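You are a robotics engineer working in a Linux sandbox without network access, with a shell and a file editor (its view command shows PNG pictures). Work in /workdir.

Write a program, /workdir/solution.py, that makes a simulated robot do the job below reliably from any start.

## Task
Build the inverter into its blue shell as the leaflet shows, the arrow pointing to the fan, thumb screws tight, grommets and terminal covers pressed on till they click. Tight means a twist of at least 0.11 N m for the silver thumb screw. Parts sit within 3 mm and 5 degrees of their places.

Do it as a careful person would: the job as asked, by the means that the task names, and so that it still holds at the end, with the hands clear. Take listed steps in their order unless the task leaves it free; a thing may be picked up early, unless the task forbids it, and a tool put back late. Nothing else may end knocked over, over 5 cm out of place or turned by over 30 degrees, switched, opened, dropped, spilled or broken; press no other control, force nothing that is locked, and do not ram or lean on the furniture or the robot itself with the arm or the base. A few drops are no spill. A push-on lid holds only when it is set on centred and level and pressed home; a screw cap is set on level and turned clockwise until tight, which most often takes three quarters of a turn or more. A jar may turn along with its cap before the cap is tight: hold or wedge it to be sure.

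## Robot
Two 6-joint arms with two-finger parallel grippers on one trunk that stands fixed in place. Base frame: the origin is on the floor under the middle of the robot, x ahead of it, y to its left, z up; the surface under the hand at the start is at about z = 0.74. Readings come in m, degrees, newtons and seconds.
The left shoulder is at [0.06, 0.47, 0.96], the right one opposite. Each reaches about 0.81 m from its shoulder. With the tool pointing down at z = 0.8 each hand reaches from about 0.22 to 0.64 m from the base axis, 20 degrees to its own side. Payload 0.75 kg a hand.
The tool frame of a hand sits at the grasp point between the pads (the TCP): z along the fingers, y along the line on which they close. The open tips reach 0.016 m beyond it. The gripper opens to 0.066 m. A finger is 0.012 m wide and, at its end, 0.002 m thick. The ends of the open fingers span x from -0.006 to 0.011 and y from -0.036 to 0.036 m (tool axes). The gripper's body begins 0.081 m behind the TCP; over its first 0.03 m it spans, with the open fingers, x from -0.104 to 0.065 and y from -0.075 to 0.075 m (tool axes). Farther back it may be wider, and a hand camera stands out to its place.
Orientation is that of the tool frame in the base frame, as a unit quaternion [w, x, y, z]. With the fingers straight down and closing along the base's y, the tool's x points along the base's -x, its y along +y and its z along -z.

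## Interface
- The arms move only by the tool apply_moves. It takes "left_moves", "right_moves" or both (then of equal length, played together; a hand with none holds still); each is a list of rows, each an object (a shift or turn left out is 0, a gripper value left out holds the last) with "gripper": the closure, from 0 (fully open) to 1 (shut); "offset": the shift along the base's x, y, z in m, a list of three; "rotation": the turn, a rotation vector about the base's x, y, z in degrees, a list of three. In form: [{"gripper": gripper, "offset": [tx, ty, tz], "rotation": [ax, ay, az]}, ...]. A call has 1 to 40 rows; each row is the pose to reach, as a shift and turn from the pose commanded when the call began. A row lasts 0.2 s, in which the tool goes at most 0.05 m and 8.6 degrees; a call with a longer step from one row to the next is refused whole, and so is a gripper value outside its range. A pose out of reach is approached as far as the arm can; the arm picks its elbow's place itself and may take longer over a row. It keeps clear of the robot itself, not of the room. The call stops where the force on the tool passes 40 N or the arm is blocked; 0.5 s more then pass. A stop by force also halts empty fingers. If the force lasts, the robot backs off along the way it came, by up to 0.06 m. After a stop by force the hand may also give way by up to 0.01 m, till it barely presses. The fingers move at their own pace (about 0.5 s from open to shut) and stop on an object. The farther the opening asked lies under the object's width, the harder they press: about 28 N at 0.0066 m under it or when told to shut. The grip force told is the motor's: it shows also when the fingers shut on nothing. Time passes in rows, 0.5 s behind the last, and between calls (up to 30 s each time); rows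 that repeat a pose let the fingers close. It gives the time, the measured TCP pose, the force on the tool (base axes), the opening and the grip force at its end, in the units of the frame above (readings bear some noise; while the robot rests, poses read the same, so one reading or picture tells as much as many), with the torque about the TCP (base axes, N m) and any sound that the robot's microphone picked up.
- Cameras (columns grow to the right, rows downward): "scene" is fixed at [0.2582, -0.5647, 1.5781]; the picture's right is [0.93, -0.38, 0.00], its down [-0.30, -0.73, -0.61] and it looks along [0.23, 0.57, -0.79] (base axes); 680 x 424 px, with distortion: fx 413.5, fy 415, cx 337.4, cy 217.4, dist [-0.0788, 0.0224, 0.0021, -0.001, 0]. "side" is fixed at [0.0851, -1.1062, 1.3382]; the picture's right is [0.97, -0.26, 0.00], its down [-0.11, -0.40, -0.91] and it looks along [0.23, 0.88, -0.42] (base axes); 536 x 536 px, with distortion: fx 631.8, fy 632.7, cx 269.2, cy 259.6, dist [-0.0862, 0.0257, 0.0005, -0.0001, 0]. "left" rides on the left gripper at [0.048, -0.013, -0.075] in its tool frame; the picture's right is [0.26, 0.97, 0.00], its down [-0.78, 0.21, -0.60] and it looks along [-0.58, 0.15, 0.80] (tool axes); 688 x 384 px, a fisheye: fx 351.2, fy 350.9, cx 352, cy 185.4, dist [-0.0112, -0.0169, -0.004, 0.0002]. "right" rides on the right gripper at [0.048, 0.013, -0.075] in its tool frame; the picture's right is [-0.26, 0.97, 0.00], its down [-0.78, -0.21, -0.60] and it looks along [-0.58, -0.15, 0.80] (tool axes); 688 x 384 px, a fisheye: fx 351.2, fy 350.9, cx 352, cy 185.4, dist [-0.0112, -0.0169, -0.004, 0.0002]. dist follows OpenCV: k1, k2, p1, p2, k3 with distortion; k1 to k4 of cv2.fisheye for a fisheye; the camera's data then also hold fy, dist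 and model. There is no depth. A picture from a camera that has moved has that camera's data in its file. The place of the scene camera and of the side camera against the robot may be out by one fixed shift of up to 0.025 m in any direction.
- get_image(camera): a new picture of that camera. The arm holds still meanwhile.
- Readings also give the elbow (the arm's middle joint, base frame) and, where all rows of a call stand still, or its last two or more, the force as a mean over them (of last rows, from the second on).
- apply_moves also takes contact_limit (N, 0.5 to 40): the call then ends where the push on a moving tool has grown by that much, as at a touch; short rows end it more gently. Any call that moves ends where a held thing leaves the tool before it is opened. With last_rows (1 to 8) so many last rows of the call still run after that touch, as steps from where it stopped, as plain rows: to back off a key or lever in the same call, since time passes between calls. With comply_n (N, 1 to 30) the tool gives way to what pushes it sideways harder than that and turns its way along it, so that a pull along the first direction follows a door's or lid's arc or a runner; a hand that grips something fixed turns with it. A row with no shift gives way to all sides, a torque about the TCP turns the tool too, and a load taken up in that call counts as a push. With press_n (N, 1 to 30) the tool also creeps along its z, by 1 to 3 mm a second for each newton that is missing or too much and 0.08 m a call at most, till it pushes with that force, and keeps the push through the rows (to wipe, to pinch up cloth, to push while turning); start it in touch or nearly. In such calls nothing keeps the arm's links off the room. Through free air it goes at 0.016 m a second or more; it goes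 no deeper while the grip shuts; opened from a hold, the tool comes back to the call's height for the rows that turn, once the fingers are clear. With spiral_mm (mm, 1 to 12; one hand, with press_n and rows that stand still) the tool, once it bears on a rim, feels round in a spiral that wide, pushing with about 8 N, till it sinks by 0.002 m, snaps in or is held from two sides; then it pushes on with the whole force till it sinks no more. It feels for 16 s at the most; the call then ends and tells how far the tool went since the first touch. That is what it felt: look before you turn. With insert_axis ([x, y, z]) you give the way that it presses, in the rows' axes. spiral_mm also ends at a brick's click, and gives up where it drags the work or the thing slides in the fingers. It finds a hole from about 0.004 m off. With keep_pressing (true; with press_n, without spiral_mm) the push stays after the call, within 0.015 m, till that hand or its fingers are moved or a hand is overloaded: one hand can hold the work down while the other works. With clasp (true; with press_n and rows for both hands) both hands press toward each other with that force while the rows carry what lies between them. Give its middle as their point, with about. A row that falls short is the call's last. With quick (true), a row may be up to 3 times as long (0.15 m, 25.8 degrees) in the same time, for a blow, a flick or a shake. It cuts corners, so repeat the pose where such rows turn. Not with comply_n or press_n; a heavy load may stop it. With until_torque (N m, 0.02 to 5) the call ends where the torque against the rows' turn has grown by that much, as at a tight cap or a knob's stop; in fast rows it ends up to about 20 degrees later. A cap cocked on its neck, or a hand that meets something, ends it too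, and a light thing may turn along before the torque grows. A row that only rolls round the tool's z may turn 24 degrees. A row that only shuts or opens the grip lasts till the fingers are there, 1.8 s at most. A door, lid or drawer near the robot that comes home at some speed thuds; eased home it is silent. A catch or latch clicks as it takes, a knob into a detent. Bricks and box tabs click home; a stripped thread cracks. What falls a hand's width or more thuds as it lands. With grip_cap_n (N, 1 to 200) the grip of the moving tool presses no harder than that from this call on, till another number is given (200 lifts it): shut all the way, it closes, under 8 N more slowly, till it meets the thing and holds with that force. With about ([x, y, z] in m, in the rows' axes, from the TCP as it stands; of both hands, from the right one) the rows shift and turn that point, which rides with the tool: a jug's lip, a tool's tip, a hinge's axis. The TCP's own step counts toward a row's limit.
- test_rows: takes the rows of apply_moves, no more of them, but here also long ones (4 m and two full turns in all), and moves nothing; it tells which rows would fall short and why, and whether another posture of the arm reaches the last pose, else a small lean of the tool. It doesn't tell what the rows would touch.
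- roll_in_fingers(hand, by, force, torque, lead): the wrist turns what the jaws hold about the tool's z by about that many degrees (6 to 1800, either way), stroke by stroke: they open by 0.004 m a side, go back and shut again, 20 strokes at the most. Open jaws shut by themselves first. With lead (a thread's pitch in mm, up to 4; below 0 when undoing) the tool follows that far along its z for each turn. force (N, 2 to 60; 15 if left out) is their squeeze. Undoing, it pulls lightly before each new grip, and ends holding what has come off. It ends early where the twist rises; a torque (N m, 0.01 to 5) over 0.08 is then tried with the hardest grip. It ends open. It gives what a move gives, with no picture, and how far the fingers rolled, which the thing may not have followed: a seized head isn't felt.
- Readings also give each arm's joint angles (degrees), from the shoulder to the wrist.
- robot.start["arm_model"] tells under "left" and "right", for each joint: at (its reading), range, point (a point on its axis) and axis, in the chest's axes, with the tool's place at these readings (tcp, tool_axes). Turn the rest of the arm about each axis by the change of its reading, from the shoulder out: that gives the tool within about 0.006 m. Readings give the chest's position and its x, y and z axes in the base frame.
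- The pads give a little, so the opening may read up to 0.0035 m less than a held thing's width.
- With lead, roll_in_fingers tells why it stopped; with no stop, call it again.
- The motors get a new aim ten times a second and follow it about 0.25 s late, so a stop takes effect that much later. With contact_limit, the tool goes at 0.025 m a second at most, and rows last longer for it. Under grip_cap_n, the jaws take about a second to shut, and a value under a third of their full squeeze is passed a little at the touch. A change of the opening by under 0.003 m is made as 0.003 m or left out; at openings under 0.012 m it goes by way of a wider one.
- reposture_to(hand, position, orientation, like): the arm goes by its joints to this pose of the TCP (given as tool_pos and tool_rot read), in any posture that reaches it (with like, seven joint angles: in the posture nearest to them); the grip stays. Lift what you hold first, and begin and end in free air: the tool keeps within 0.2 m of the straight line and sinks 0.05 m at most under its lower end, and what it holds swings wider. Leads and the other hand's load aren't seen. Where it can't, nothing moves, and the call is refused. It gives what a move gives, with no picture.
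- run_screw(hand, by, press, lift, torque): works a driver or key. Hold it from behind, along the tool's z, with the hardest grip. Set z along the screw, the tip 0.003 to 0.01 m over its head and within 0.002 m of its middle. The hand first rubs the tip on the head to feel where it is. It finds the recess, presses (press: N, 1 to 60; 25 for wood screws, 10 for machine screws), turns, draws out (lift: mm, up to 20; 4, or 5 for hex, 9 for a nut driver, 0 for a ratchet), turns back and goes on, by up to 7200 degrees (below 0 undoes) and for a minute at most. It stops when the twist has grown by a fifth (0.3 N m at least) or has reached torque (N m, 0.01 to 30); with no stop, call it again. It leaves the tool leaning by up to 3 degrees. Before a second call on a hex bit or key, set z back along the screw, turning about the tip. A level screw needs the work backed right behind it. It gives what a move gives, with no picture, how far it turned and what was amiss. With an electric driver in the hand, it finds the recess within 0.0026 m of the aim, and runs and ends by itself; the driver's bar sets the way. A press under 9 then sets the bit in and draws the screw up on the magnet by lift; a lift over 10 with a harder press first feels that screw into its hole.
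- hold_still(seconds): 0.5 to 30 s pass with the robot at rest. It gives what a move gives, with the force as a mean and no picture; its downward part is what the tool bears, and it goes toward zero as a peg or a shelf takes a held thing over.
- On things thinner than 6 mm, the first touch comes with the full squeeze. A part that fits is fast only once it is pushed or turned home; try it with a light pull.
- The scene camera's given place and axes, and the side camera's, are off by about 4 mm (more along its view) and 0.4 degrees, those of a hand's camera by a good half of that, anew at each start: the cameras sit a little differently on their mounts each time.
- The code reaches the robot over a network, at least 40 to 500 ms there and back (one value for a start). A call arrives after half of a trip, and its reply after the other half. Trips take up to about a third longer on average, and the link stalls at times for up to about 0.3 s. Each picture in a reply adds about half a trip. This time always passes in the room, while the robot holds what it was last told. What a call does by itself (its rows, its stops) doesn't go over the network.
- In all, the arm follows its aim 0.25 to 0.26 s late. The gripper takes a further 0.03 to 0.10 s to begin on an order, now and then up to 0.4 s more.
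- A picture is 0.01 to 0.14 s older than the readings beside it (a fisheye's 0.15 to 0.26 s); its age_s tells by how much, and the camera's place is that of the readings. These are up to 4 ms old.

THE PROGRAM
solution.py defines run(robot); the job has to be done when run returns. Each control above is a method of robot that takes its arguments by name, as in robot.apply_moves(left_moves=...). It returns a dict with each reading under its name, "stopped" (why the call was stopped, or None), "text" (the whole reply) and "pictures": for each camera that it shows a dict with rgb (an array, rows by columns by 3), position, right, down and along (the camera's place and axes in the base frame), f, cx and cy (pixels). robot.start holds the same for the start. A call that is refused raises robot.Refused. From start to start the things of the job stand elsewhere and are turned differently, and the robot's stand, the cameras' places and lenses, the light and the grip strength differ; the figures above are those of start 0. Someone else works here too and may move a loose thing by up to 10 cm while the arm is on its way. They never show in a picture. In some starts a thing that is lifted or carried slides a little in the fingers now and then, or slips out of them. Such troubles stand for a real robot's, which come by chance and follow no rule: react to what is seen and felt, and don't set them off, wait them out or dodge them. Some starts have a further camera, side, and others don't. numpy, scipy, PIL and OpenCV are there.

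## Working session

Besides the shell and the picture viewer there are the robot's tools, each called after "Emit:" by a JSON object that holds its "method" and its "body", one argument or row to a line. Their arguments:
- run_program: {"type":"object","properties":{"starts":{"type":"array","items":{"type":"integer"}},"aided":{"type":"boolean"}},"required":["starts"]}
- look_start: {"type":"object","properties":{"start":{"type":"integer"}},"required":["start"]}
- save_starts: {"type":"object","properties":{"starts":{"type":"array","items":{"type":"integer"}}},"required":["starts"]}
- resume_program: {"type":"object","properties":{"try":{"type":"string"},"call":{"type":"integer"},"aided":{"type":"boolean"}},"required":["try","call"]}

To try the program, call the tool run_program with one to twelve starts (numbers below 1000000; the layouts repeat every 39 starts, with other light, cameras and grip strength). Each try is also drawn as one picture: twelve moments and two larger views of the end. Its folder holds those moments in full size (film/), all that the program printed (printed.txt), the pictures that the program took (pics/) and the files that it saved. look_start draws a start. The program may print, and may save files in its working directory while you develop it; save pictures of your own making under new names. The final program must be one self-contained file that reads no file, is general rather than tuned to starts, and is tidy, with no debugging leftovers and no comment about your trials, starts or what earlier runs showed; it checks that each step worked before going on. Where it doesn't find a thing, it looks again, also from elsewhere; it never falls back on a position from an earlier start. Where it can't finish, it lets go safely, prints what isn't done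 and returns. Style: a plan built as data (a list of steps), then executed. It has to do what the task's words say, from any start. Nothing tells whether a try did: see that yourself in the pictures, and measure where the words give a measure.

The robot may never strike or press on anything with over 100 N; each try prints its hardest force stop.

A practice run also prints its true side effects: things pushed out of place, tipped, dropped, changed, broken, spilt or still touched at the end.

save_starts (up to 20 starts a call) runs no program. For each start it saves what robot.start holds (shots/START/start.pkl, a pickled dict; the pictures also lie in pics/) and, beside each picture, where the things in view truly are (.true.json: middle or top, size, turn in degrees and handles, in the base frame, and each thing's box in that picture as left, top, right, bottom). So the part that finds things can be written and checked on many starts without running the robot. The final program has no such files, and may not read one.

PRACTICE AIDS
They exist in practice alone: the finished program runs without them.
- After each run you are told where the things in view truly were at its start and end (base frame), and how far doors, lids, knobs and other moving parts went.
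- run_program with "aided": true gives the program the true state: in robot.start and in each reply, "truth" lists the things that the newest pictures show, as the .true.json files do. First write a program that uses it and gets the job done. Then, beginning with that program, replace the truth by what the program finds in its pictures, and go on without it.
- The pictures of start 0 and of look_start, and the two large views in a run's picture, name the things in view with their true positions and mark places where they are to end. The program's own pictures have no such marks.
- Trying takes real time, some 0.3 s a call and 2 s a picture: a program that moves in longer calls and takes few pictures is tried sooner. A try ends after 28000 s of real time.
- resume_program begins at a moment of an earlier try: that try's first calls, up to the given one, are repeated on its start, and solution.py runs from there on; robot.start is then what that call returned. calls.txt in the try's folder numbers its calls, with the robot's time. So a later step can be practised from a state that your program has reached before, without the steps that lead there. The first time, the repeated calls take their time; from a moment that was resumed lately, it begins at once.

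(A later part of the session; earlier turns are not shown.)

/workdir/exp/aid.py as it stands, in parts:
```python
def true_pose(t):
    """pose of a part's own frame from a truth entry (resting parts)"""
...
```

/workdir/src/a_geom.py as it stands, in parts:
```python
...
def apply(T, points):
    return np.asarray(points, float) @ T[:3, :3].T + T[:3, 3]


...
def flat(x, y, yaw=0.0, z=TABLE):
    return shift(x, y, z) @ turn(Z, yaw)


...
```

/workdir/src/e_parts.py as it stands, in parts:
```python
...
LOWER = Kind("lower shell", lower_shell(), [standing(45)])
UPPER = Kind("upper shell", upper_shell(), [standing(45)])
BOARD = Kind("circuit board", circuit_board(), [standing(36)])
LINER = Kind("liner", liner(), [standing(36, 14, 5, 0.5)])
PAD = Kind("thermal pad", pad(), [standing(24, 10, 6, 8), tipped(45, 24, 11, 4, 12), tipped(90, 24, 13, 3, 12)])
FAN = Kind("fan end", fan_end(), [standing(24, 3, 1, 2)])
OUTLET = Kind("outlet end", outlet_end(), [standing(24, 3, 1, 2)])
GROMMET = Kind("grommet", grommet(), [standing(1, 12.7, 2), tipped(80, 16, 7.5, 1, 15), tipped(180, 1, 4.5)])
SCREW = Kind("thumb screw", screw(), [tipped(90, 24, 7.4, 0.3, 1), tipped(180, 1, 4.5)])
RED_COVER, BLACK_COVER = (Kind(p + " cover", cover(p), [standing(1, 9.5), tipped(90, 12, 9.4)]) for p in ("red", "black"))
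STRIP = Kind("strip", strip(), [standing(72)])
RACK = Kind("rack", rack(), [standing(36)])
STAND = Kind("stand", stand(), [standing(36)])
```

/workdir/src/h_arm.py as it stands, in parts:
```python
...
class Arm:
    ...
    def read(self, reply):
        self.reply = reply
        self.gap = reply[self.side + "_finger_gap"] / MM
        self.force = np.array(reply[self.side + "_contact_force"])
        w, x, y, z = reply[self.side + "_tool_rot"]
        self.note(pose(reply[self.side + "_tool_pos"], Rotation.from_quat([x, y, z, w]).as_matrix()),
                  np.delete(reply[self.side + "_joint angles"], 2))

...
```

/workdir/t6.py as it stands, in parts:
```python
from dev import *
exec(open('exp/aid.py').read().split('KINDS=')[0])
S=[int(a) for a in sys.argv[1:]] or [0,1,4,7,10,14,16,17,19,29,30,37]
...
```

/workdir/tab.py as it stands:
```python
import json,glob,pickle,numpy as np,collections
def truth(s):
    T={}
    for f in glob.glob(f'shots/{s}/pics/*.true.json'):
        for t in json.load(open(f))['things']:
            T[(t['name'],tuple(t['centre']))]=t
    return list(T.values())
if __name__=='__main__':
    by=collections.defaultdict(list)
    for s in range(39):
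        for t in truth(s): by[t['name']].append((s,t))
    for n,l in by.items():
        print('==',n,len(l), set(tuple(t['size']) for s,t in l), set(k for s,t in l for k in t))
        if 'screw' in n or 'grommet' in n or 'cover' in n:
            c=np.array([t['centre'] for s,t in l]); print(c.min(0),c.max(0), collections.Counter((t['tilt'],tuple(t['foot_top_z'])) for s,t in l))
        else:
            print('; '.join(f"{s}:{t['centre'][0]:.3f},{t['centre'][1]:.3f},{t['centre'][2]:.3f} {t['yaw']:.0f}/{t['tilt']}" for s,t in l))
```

```bash
cd /workdir && cat exp/e4.py exp/e7.py exp/e8.py exp/e2.py; python -c "
from tab import *
import json
for t in truth(0): print(t)
"
```

```text
def run(robot):
    cell,P=setup(robot); shell=P['lower'][0]; L,R=cell.arms
    weigh(R)
    for kind,seat,G in (('fan',shift(-.113,0,.003)@turn(Z,-90),pinches((0,6.1,30),Y,16.6,0,(0,15,-15,30,-30,45,-45),spare=14)),
                        ('outlet',shift(.113,0,.003)@turn(Z,90),pinches((0,6.55,32),Y,24.1,0,(0,15,-15,30,-30,45,-45),spare=14))):
        th=P[kind][0]
        way,spin,seat=take_for(cell,th,G,[th.pose],[seat],shell,.035)
        if not way: continue
        a=way.arm
        goal,where,S=bring(cell,th,way,spin,seat,shell,np.eye(4),.04,.0266,(.35,.7,1.2,1.5,.6,.8))
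        a.advance(S(),.0025+.004); state(a,f'advanced {where()}'); cell.observe(a); say('  seen',where())
        for h in (.015,.006,-.001):
            a.glide(goal(h),pace=.003,free=False); state(a,f'h={h} {where()}'); cell.observe(a); say('  seen',where())
            if where()[2]>h*1e3+6: break
        let_go(cell,a,way.grasp.opening,.05*Z,shell,doubt(1,2)); cell.observe(a); say('  result',twist(inv(seat)@th.T@spin)*SIX)
    th=P['upper'][0]
    G=pinches((0,0,42),Y,41.6,8,(0,15,-15,30,-30),spare=14)
    way,spin,seat=take_for(cell,th,G,spins(th.pose,2),spins(shift(z=.0296),2),shell,.03); a=way.arm; weigh(a)
    goal,where,S=bring(cell,th,way,spin,seat,shell,np.eye(4),.03,.0294,(.6,.35,1.2,1,.5,.25))
    a.advance(S(),.0025+.004); state(a,f'advanced {where()}'); cell.observe(a); say('  seen',where())
    for h in (.015,.006,-.001):
        a.glide(goal(h),pace=.003,free=False); state(a,f'h={h} {where()}'); cell.observe(a); say('  seen',where())
        if where()[2]>h*1e3+6: break
    let_go(cell,a,way.grasp.opening,.05*Z,shell,doubt(1,1)); cell.observe(a); say('  result',twist(inv(seat)@th.T@spin)*SIX)
    for roll in (0,90):
        cell.travel(a,a.joints_for(pointing(a,shell.pose[:3,3]+[-.05,-.05,.13],20,roll),EASY)); cell.observe(a); say('  result',twist(inv(seat)@th.T@spin)*SIX)
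def run(robot):
    watch(robot); robot.apply_moves(left_moves=[{'offset':[0,0,.015*k]} for k in range(1,7)])
    cell,P=setup(robot); shell=P['lower'][0]; up=P['upper'][0]; L,R=cell.arms; up.attach(shell)
    th=max(P['screw'],key=lambda t:t.pose[0,3]); tr=lambda: true_near('screw',th.pose[:3,3])
    seat=min([shift(a*.101,b*.0375,.031+.0075) for a,b in CORNERS],key=lambda h:norm(((up.pose@h)-th.pose)[:2,3]))
    th.put(up,seat@shift(z=.0005),doubt([.5,.5,.7],[.5,.5,.1]))
    for dx,roll in ((0,-60),(3,0),(0,60)):
        top=[Grasp(turn(X,180)@shift(-dx*MM,0,.0055-.016),14.8,28,0)]
        w=best_way(cell,th,top,spins(up.pose@seat@shift(z=.002),12),spins(up.pose@seat@shift(z=.002),12),scenery=[(up.shape,up.pose)])
        a=w.arm; e6=np.eye(6)[5]*a.chain.sense
        q=w.pick.q.copy(); d=a.chain.sense*(roll*a.chain.sense-q[5]); q[5]=roll*a.chain.sense
        rel0=inv(up.pose)@w.pick.pose@turn(Z,-d)@shift(z=-.002); g=lambda d: up.pose@rel0@top[0].T@shift(z=-d)
        note('turn',a.side,q.round()); cell.travel(a,a.joints_for(g(.03),q),28); cell.observe(a); a.glide(g(.015)); cell.observe(a); a.glide(g(0),pace=.005); tips=shift(z=.01)@turn(X,180)
        a.settle(g(0)@tips,tips,(.5,.5,.5,1,1,5)); cell.observe(a); say('   ',tr())
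        a.grip(0); say(a.gap,a.reply['left_grasp_force'])
        for j in range(14):
            a.play([a.aim+e6*2]*2); r=a.reply; cell.observe(a)
            say(j,'%.1f %.2f/%.2f'%(a.q[5],(a.aim-a.q)[5]*a.chain.sense,r[a.side+'_moment'][2]),a.force,a.gap,apply(inv(up.pose@seat)@a.tool.pose,[0,0,.016])*1e3,tr(),true_near('lower',up.pose[:3,3]))
            if r['stopped']: break
        a.grip(28); cell.observe(a); say('released',tr())
        a.glide(shift(z=.04)@a.tool.pose,free=False); cell.observe(a)
def run(robot):
    watch(robot)
    cell,P=setup(robot); shell=P['lower'][0]; up=P['upper'][0]; fan=P['fan'][0]; L,R=cell.arms
    for t in (up,fan,P['outlet'][0]): t.attach(shell)
    black=P['cover'][0]
    c=black.pose[:3,3]; cell.travel(R,R.joints_for(pointing(R,c+[-.06,0,.09],25,0),EASY)); v=cell.observe(R)
    n,lab,st,cen=cv2.connectedComponentsWithStats(v.mask('red')); pts=[v.on_level(cen[k],.75)[0] for k in range(1,n) if st[k,4]>60]
    p=min(pts,key=lambda p:norm(p-c)); say('red',pts); red=cell.add('red',cover('red')); red.rest_at(flat(p[0],p[1],0,.7495),4,.1); cell.observe(R)
    G=pinches((0,0,1),Y,18.8,3,(45,-45,55,-55,35,-35),spare=12)[:6]
    H=[g for x in (-45,45,0) for g in pinches((x,0,42),Y,41.6,8,(0,15,-15,30,-30),spare=14,cost=abs(x+45)/60)]
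    for th,x in ((black,-.0271),(red,.0271)):
        seats=spins(shift(x,-.0165,.042)@turn(X,90),24); back=(fan.pose@seats[0])[:3,2]
        tr=lambda: (true_near('cover',th.pose[:3,3]),true_near('fan',th.pose[:3,3]))
        way=best_way(cell,th,G,spins(th.pose,24),[fan.pose@s@shift(z=.005) for s in seats],back=back)
        if not way: say('NO WAY'); continue
        a=way.arm; b=L if a is R else R; seat=inv(fan.pose)@way.place.pose@shift(z=-.005)
        note(th.name,a.side,round(way.cost,2),way.pick.q.round(),way.place.q.round(),way.grasp.T[:3,2])
        spin=pick(cell,th,way); state(a,'picked'); say('  inhand',twist(way.grasp.T@th.T@spin)*SIX,tr())
        goal,where,S=bring(cell,th,way,spin,seat,fan,shift(z=-.0095),.025,.017,(.4,.4,1.2,1.5,1.5,5)); say(tr())
        a.advance(S(),.0025+.003); state(a,f'advanced {where()}'); cell.observe(a); say('  seen',where(),tr())
        for h in (.009,.004,0):
            a.glide(goal(h),pace=.002,free=False); state(a,f'h={h} {where()}'); cell.observe(a); say('  seen',where(),tr())
        hw=best_way(cell,up,H,[up.pose],[up.pose],arms=[b],scenery=[(DECK,np.eye(4))]); note('hold',hw.pick.q.round(),hw.grasp.T[:3,3])
        cell.travel(b,b.joints_for(up.pose@hw.grasp.T@shift(z=-.03),hw.pick.q),hw.grasp.opening); cell.observe(b); b.glide(up.pose@hw.grasp.T,pace=.005); b.grip(0); state(b,'holding')
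        base,hb=a.lead(a.q,0),b.aim; tip=S()[:3,3]; into=-back
        for F in (5,10,15,20,25,30,35):
            b.play([hb+b.yielding(-F*into*.8-10*Z,PINCH)]*2)
            a.play([base+a.yielding(F*into,tip)]*3); state(a,f'F={F} {where()}'); state(b,'   b'); cell.observe(a); say('  seen',where(),tr())
            if 'heard' in a.reply['text']: break
        for k in (.5,0):
            a.play([a.lead(a.q,0)+a.yielding(k*F*into,tip)]*2); b.play([b.lead(b.q,0)+b.yielding(-k*F*into*.8,PINCH)]*2)
        b.grip(hw.grasp.opening); b.glide(shift(z=.04)@b.tool.pose,free=False)
        let_go(cell,a,way.grasp.opening,-.04*a.tool.pose[:3,2],fan,doubt(1,2)); cell.observe(a); say('  result',twist(inv(seat)@th.T@spin)*SIX,tr())
def run(robot):
    cell,P=setup(robot); shell=P['lower'][0]; L,R=cell.arms
    # liner
    th=P['liner'][0]
    G=[g for x in (0,-30,30) for g in pinches((x,33.6,4),Y,0.8,2.3,(0,15,-15,30,-30),spare=11,cost=abs(x)/60)]
    seats=spins(shift(z=.002),2)
    way,spin,seat=take_for(cell,th,G,spins(th.pose,2),[shift(z=.03)@s for s in seats],shell); a=way.arm; seat=shift(z=-.03)@seat
    lean=shift(y=-.034)@turn(X,6)@shift(y=.034)
    goal,where,tip=bring(cell,th,way,spin,seat,shell,np.zeros(3),.07,.012,lean=lean)
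    a.glide(goal(.002),pace=.002,free=False); state(a,f'{where()}'); cell.observe(a)
    a.grip(5); cell.observe(a); let_go(cell,a,5,.06*Z,shell,doubt(2,2)); th.put(shell,seat@inv(spin),doubt([1.5,2,1],[2,1,1.5])); cell.observe(a); say('  result',twist(inv(seat)@th.T@spin)*SIX)
    # board
    th=P['board'][0]
    G=pinches((-22.5,-3.2,47.4),X,43.7,17,(0,15,-15,30,-30),spare=12)
    way,spin,seat=take_for(cell,th,G,[th.pose],[shift(z=.0034)],shell); a=way.arm
    goal,where,tip=bring(cell,th,way,spin,seat,shell,np.zeros(3),.07,.03)
    for h in (.009,.004,.001,-.002):
        a.glide(goal(h),pace=.003,free=False); state(a,f'h={h} {where()}'); cell.observe(a)
    let_go(cell,a,way.grasp.opening,.05*Z,shell,doubt(.7,.5)); cell.observe(a); say('  result',twist(inv(seat)@th.T@spin)*SIX)
    # pad
    th=P['pad'][0]; cell.travel(L,L.joints_for(pointing(L,th.pose[:3,3]+[-.02,0,.06],10,0),EASY)); cell.observe(L)
    say('pad',th.pose[:3,2])
    if th.pose[2,2]>.97: G=pinches((0,0,1.5),Y,20,2.5,(0,15,-15,30,-30),spare=12)
    else: G=[g for x in (0,) for g in pinches((0,0,0),X,60,2.5,(0,15,-15,30,-30,45,-45),spare=12)]
    way,spin,seat=take_for(cell,th,G,[th.pose@r@s for r in (np.eye(4),turn(X,180)) for s in spins(np.eye(4),2)],[shift(z=.003)@s for s in spins(shift(-.022,.0298,.0524),2)],shell)
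    if way:
        a=way.arm; seat=shift(z=-.003)@seat
        goal,where,tip=bring(cell,th,way,spin,seat,shell,np.zeros(3),.03,.005)
        a.glide(goal(0),pace=.002,free=False); state(a,f'{where()}'); cell.observe(a)
        let_go(cell,a,way.grasp.opening,.04*Z,shell); cell.observe(a); say('  result',twist(inv(seat)@th.T@spin)*SIX)
    # shell
    G=pinches((-22,-44.5,29.6),Y,3,17,(0,15,-15,30,-30),spare=12)
    goalT=shift(.07,-.04)@shell.pose@turn(Z,35)
    sc=cell.scenery([shell]+[t for t in cell.things if t.parent is shell])
    way=best_way(cell,shell,G,[shell.pose],[goalT],scenery=sc); a=way.arm
    note('shell',a.side,round(way.cost,2),way.pick.q.round(),way.place.q.round())
    spin=pick(cell,shell,way,.035); state(a,'picked'); say('  inhand',twist(way.grasp.T@shell.T@spin)*SIX, 'level',rel(shell,flat(*shell.pose[:2,3],heading(shell.pose[:3,0]))))
    a.glide(shift(z=.035)@goalT@inv(shell.T),free=False); cell.observe(a); state(a,f'{rel(shell,goalT)}')
    a.glide(shift(z=-.002)@goalT@inv(shell.T),pace=.004,free=False); cell.observe(a); state(a,f'{rel(shell,goalT)}')
    let_go(cell,a,way.grasp.opening,.06*Z); cell.observe(a); say('  result',rel(shell,goalT))
{'name': 'blue lower shell', 'centre': [0.477, 0.053, 0.769], 'size': [0.236, 0.144, 0.059], 'yaw': -45.0, 'tilt': 0, 'foot_top_z': [0.74, 0.799], 'box': [205, 51, 386, 213]}
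{'name': 'pale green insulating liner', 'centre': [0.475, 0.295, 0.758], 'size': [0.167, 0.068, 0.004], 'yaw': -90.0, 'tilt': 0, 'foot_top_z': [0.756, 0.76], 'box': [395, 136, 461, 190]}
{'name': 'tested circuit board', 'centre': [0.352, 0.29, 0.764], 'size': [0.082, 0.168, 0.048], 'yaw': 5.0, 'tilt': 0, 'foot_top_z': [0.74, 0.788], 'box': [416, 44, 550, 139]}
{'name': 'pink thermal pad', 'centre': [0.56, 0.295, 0.758], 'size': [0.06, 0.02, 0.003], 'yaw': -90.0, 'tilt': 0, 'foot_top_z': [0.756, 0.759], 'box': [417, 204, 455, 219]}
{'name': 'blue finned upper shell', 'centre': [0.344, -0.252, 0.761], 'size': [0.236, 0.092, 0.042], 'yaw': -90.0, 'tilt': 0, 'foot_top_z': [0.74, 0.782], 'box': [-2, -71, 188, 103]}
{'name': 'black fan end', 'centre': [0.52, -0.199, 0.771], 'size': [0.085, 0.055, 0.039], 'yaw': 180.0, 'tilt': 88, 'foot_top_z': [0.742, 0.799]}
{'name': 'black outlet end', 'centre': [0.52, -0.27, 0.77], 'size': [0.085, 0.055, 0.024], 'yaw': 0.0, 'tilt': 87, 'foot_top_z': [0.742, 0.798]}
{'name': 'black rubber grommet', 'centre': [0.395, 0.423, 0.749], 'size': [0.015, 0.015, 0.017], 'yaw': 57.0, 'tilt': 0, 'foot_top_z': [0.74, 0.757], 'box': [541, 134, 553, 146]}
{'name': 'silver thumb screw', 'centre': [0.439, -0.211, 0.747], 'size': [0.015, 0.015, 0.022], 'yaw': -124.0, 'tilt': 90, 'foot_top_z': [0.74, 0.755], 'box': [101, 79, 118, 97]}
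{'name': 'black rubber grommet', 'centre': [0.27, -0.141, 0.749], 'size': [0.015, 0.015, 0.017], 'yaw': 172.0, 'tilt': 0, 'foot_top_z': [0.74, 0.757], 'box': [145, -46, 165, -28]}
{'name': 'silver thumb screw', 'centre': [0.264, -0.187, 0.747], 'size': [0.015, 0.015, 0.022], 'yaw': -174.0, 'tilt': 90, 'foot_top_z': [0.74, 0.755], 'box': [117, -53, 139, -28]}
{'name': 'black rubber grommet', 'centre': [0.273, 0.22, 0.749], 'size': [0.015, 0.015, 0.017], 'yaw': 153.0, 'tilt': 0, 'foot_top_z': [0.74, 0.757], 'box': [454, 10, 470, 25]}
{'name': 'silver thumb screw', 'centre': [0.673, -0.188, 0.747], 'size': [0.015, 0.015, 0.022], 'yaw': 66.0, 'tilt': 90, 'foot_top_z': [0.74, 0.755]}
{'name': 'black rubber grommet', 'centre': [0.309, 0.071, 0.754], 'size': [0.015, 0.015, 0.017], 'yaw': 85.0, 'tilt': 0, 'foot_top_z': [0.746, 0.763], 'box': [320, 6, 335, 21]}
{'name': 'silver thumb screw', 'centre': [0.598, -0.126, 0.747], 'size': [0.015, 0.015, 0.022], 'yaw': 60.0, 'tilt': 90, 'foot_top_z': [0.74, 0.755]}
{'name': 'black terminal cover', 'centre': [0.645, -0.267, 0.749], 'size': [0.019, 0.019, 0.019], 'yaw': -41.0, 'tilt': 0, 'foot_top_z': [0.74, 0.759]}
```

View /workdir/start0/pics/000_scene.png

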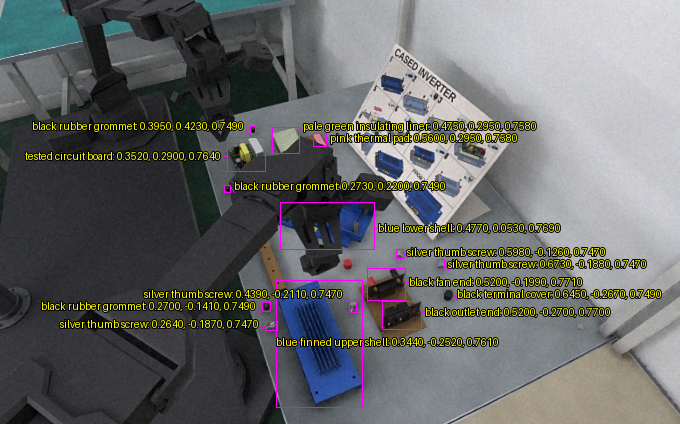

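```bash
cd /workdir && cat mont.py truthpose.py; cat > lay.py <<'EOF'
from dev import *
from tab import truth
exec(open('exp/aid.py').read().split('KINDS=')[0])
KIND={'lower':LOWER,'upper':UPPER,'fan':FAN,'outlet':OUTLET,'board':BOARD,'liner':LINER,'pad':PAD,'grommet':GROMMET,'screw':SCREW,'cover':BLACK_COVER}
def layout(s):
    out=[]
    for t in truth(s):
        k=[k for k in KIND if k in t['name']][0]; out.append((KIND[k],true_pose(t)))
    dx,dy=[T for k,T in out if k is LINER][0][:2,3]-(.475,.295)
    out+=[(STRIP,flat(.31+dx,.02+dy,90)),(RACK,flat(.52+dx,-.2385+dy)),(STAND,flat(.51+dx,.295+dy,-90))]
    return out,(dx,dy)
def draw(items,title='',sc=400):
    im=np.full((int(.72*sc),int(1.2*sc),3),235,np.uint8)
    px=lambda P:np.c_[(0.6-P[:,1])*sc,(0.85-P[:,0])*sc].round().astype(np.int32)
    col={'blue':(200,80,0),'green':(0,130,0),'pale':(150,220,200),'pink':(200,150,255),'black':(0,0,0),'silver':(128,128,128),'wood':(60,130,190),'red':(0,0,255),'yellow':(0,220,255)}
    for y in (.47,-.47):
        for r in (.585,.70): cv2.circle(im,tuple(map(int,px(np.array([[.06,y]]))[0])),int(r*sc),(190,190,190),1)
    for sh,T in sorted(items,key=lambda i:i[0].paints[0]!='wood'):
        for so in sh.solids:
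            if so.paint in col and (so is sh.solids[0] or so.paint in('yellow','blue','red')): cv2.fillConvexPoly(im,cv2.convexHull(px(apply(T,so.corners))),col[so.paint])
            elif len(sh.solids)<=3 and so.paint=='any': cv2.polylines(im,[cv2.convexHull(px(apply(T,so.corners)))],True,(0,0,0))
    cv2.putText(im,title,(4,14),0,.45,(0,0,200),1); cv2.rectangle(im,(0,0),(im.shape[1]-1,im.shape[0]-1),(0,0,0)); return im
if __name__=='__main__':
    ims=[]
    for s in range(39):
        L,d=layout(s); ims.append(draw([(k.shape,T) for k,T in L],f'{s} {d[0]:.2f},{d[1]:.2f} n={len(L)}',300))
    ims+=[ims[0]*0]
    cv2.imwrite('v/lay.png',np.vstack([np.hstack(ims[i:i+5]) for i in range(0,40,5)]))
EOF
python lay.py
```

```text
import cv2,sys,numpy as np
def montage(files,out,cols,scale=1.0,labels=None):
    ims=[]
    for i,f in enumerate(files):
        im=cv2.imread(f) if isinstance(f,str) else f
        if im is None: continue
        im=cv2.resize(im,None,fx=scale,fy=scale,interpolation=cv2.INTER_AREA if scale<1 else cv2.INTER_CUBIC)
        cv2.putText(im,labels[i] if labels else (f[-28:] if isinstance(f,str) else str(i)),(3,14),cv2.FONT_HERSHEY_SIMPLEX,0.5,(0,255,255),1)
        ims.append(im)
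    h=max(i.shape[0] for i in ims); w=max(i.shape[1] for i in ims)
    rows=(len(ims)+cols-1)//cols
    o=np.zeros((rows*h,cols*w,3),np.uint8)
    for k,im in enumerate(ims):
        r,c=divmod(k,cols); o[r*h:r*h+im.shape[0],c*w:c*w+im.shape[1]]=im
    cv2.imwrite(out,o)
if __name__=='__main__':
    montage(sys.argv[4:],sys.argv[1],int(sys.argv[2]),float(sys.argv[3]))
def true_pose(t):
    """pose of a part's own frame from a truth entry (resting parts)"""
    n=t['name']; F=flat(*t['centre'][:2],t['yaw']); lo,hi=t['foot_top_z']
    if 'fan' in n: return F@shift(0,.0055,.003)
    if 'outlet' in n: return F@shift(0,-.006,.003)
    if 'board' in n: return F@turn(Z,-90)
    if 'liner' in n: return F@shift(z=lo-TABLE)
    if 'pad' in n: return F@shift(z=t['centre'][2]-TABLE)@turn(X,t['tilt'])
    if 'grommet' in n: return F@shift(z=lo-TABLE+.0127)
    if 'cover' in n: return F@shift(z=.0095)
    if 'screw' in n: return F@shift(-.0065,0,.0074)@turn(Y,-90)
    return F
KINDS={'lower':lower_shell,'upper':upper_shell,'fan':fan_end,'outlet':outlet_end,'board':circuit_board,'liner':liner,'pad':pad,'grommet':grommet,'screw':screw,'cover':lambda:cover('black')}
def kind_of(t): return [k for k in KINDS if k in t['name']][0]
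```

View /workdir/v/lay.png

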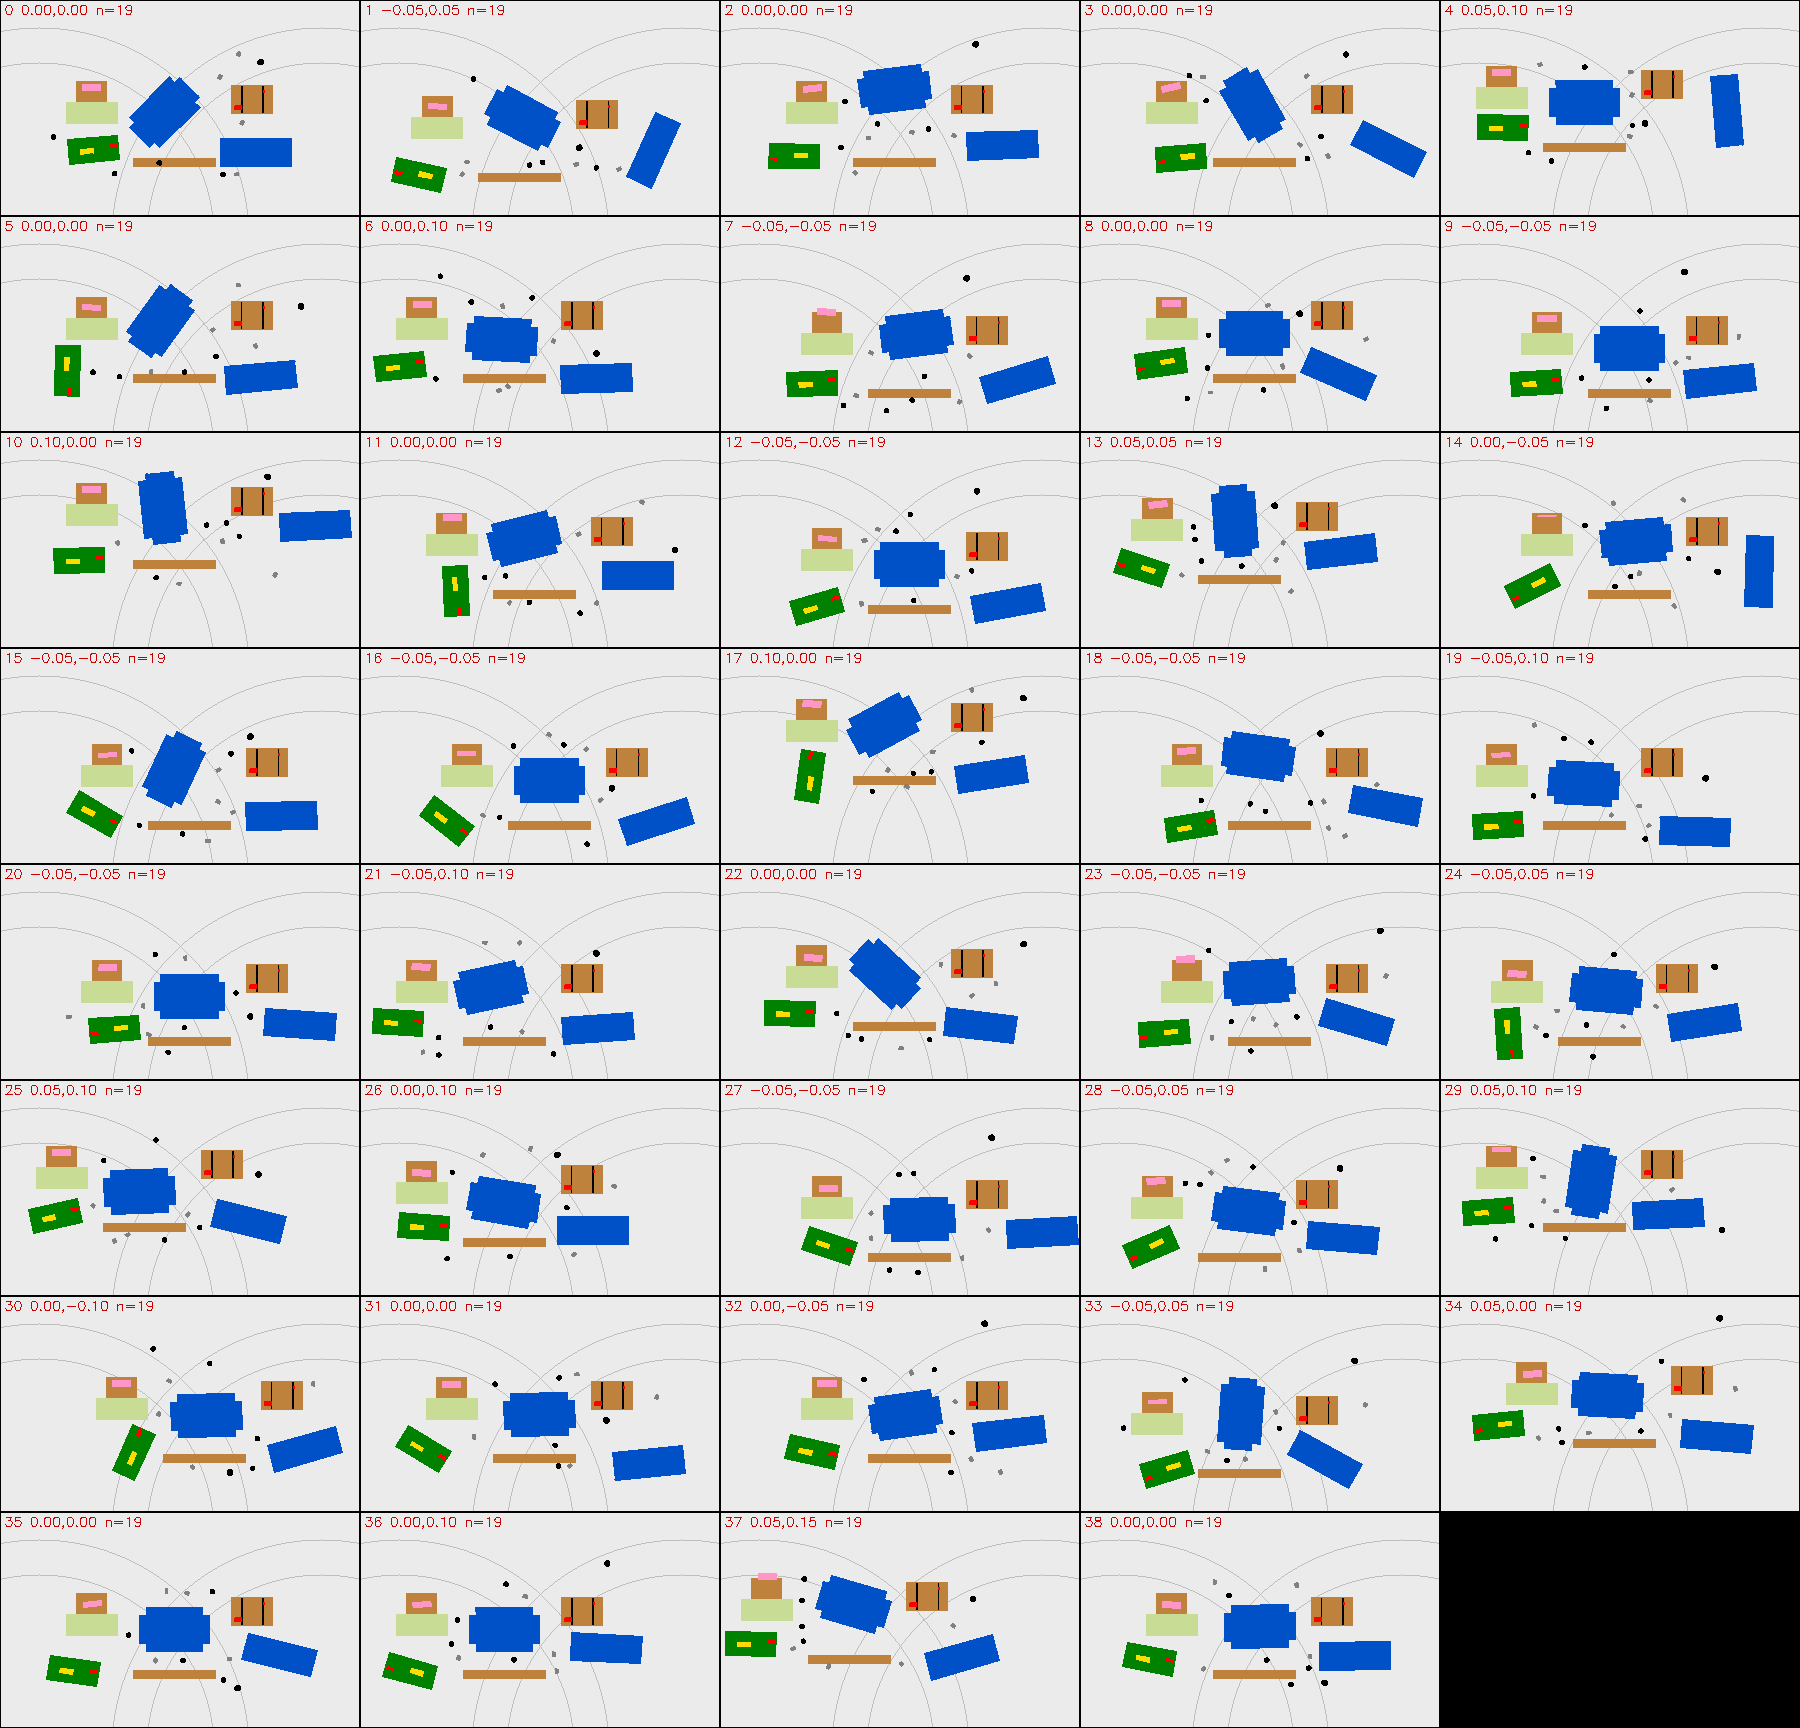

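```bash
cd /workdir && python - <<'EOF'
from lay import *
for s in range(39):
    L,d=layout(s); tr=truth(s)
    p=[t for t in tr if 'pad' in t['name']][0]; l=[t for t in tr if 'liner' in t['name']][0]; lo=[t for t in tr if 'lower' in t['name']][0]
    odd=[(t['name'].split()[-1],t['tilt'],t['foot_top_z'][0]) for t in tr if ('grommet' in t['name'] or 'cover' in t['name']) and (t['tilt']>3 or t['foot_top_z'][0]>.741) or ('screw' in t['name'] and (abs(t['tilt']-90)>3 or t['foot_top_z'][0]>.741))]
    print(s,'pad',round((p['centre'][0]-d[0]-.56)*1e3),round((p['centre'][1]-d[1]-.295)*1e3),p['foot_top_z'],p['yaw'],p['tilt'],'lower',lo['yaw'],odd, '' if l['tilt']==0 and l['yaw']==-90 else l)
EOF
```

```text
0 pad 0 0 [0.756, 0.759] -90.0 0 lower -45.0 [('grommet', 0, 0.746)] 
1 pad -14 -1 [0.743, 0.76] -93.0 48 lower -118.0 [] 
2 pad -3 -2 [0.756, 0.759] -86.0 0 lower 97.0 [] 
3 pad -1 3 [0.756, 0.759] -78.0 0 lower 30.0 [] 
4 pad 0 0 [0.756, 0.759] -90.0 0 lower -90.0 [] 
5 pad -14 1 [0.743, 0.76] -92.0 46 lower 144.0 [] 
6 pad -5 -1 [0.756, 0.759] -90.0 0 lower 87.0 [] 
7 pad 22 3 [0.74, 0.748] -91.0 166 lower -83.0 [] 
8 pad 0 0 [0.756, 0.759] -90.0 0 lower -90.0 [] 
9 pad 0 0 [0.756, 0.759] -90.0 0 lower -90.0 [] 
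10 pad 0 0 [0.756, 0.759] -90.0 0 lower -174.0 [] 
11 pad 6 -2 [0.756, 0.759] -89.0 0 lower -76.0 [] 
12 pad -14 -1 [0.743, 0.76] -94.0 49 lower -90.0 [] 
13 pad 1 -3 [0.756, 0.759] -83.0 0 lower 4.0 [] 
14 pad 12 0 [0.743, 0.763] -91.0 90 lower -85.0 [] 
15 pad -15 -1 [0.743, 0.759] -87.0 45 lower -25.0 [] 
16 pad -10 2 [0.743, 0.763] -90.0 68 lower -90.0 [] 
17 pad 5 0 [0.756, 0.759] -95.0 0 lower 119.0 [('grommet', 90, 0.738), ('grommet', 62, 0.733)] 
18 pad -2 1 [0.756, 0.759] -86.0 0 lower -98.0 [] 
19 pad -15 3 [0.743, 0.76] -86.0 47 lower 87.0 [] 
20 pad -3 -3 [0.756, 0.759] -92.0 0 lower -90.0 [] 
21 pad -1 3 [0.756, 0.759] -93.0 0 lower -78.0 [] 
22 pad -21 -4 [0.743, 0.746] -94.0 0 lower -133.0 [] 
23 pad 24 4 [0.74, 0.748] -88.0 168 lower 94.0 [] 
24 pad -25 0 [0.743, 0.746] -92.0 180 lower -95.0 [] 
25 pad 0 0 [0.756, 0.759] -90.0 0 lower -88.0 [] 
26 pad -19 1 [0.743, 0.746] -93.0 0 lower 80.0 [] 
27 pad -20 -4 [0.743, 0.746] -88.0 0 lower 91.0 [] 
28 pad 4 3 [0.756, 0.759] -86.0 0 lower -97.0 [] 
29 pad 10 0 [0.743, 0.762] -90.0 64 lower 171.0 [] 
30 pad 0 0 [0.756, 0.759] -90.0 0 lower 91.0 [] 
31 pad -3 3 [0.756, 0.759] -91.0 0 lower -89.0 [] 
32 pad 0 0 [0.756, 0.759] -90.0 0 lower -82.0 [] 
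33 pad -11 -2 [0.743, 0.762] -89.0 59 lower 176.0 [] 
34 pad -19 -2 [0.743, 0.746] -86.0 0 lower -93.0 [] 
35 pad -15 -1 [0.743, 0.759] -86.0 45 lower -90.0 [] 
36 pad -17 0 [0.743, 0.758] -86.0 41 lower -90.0 [] 
37 pad 27 -1 [0.74, 0.747] -88.0 170 lower 74.0 [] 
38 pad -19 2 [0.743, 0.746] -95.0 0 lower -89.0 [] 
```

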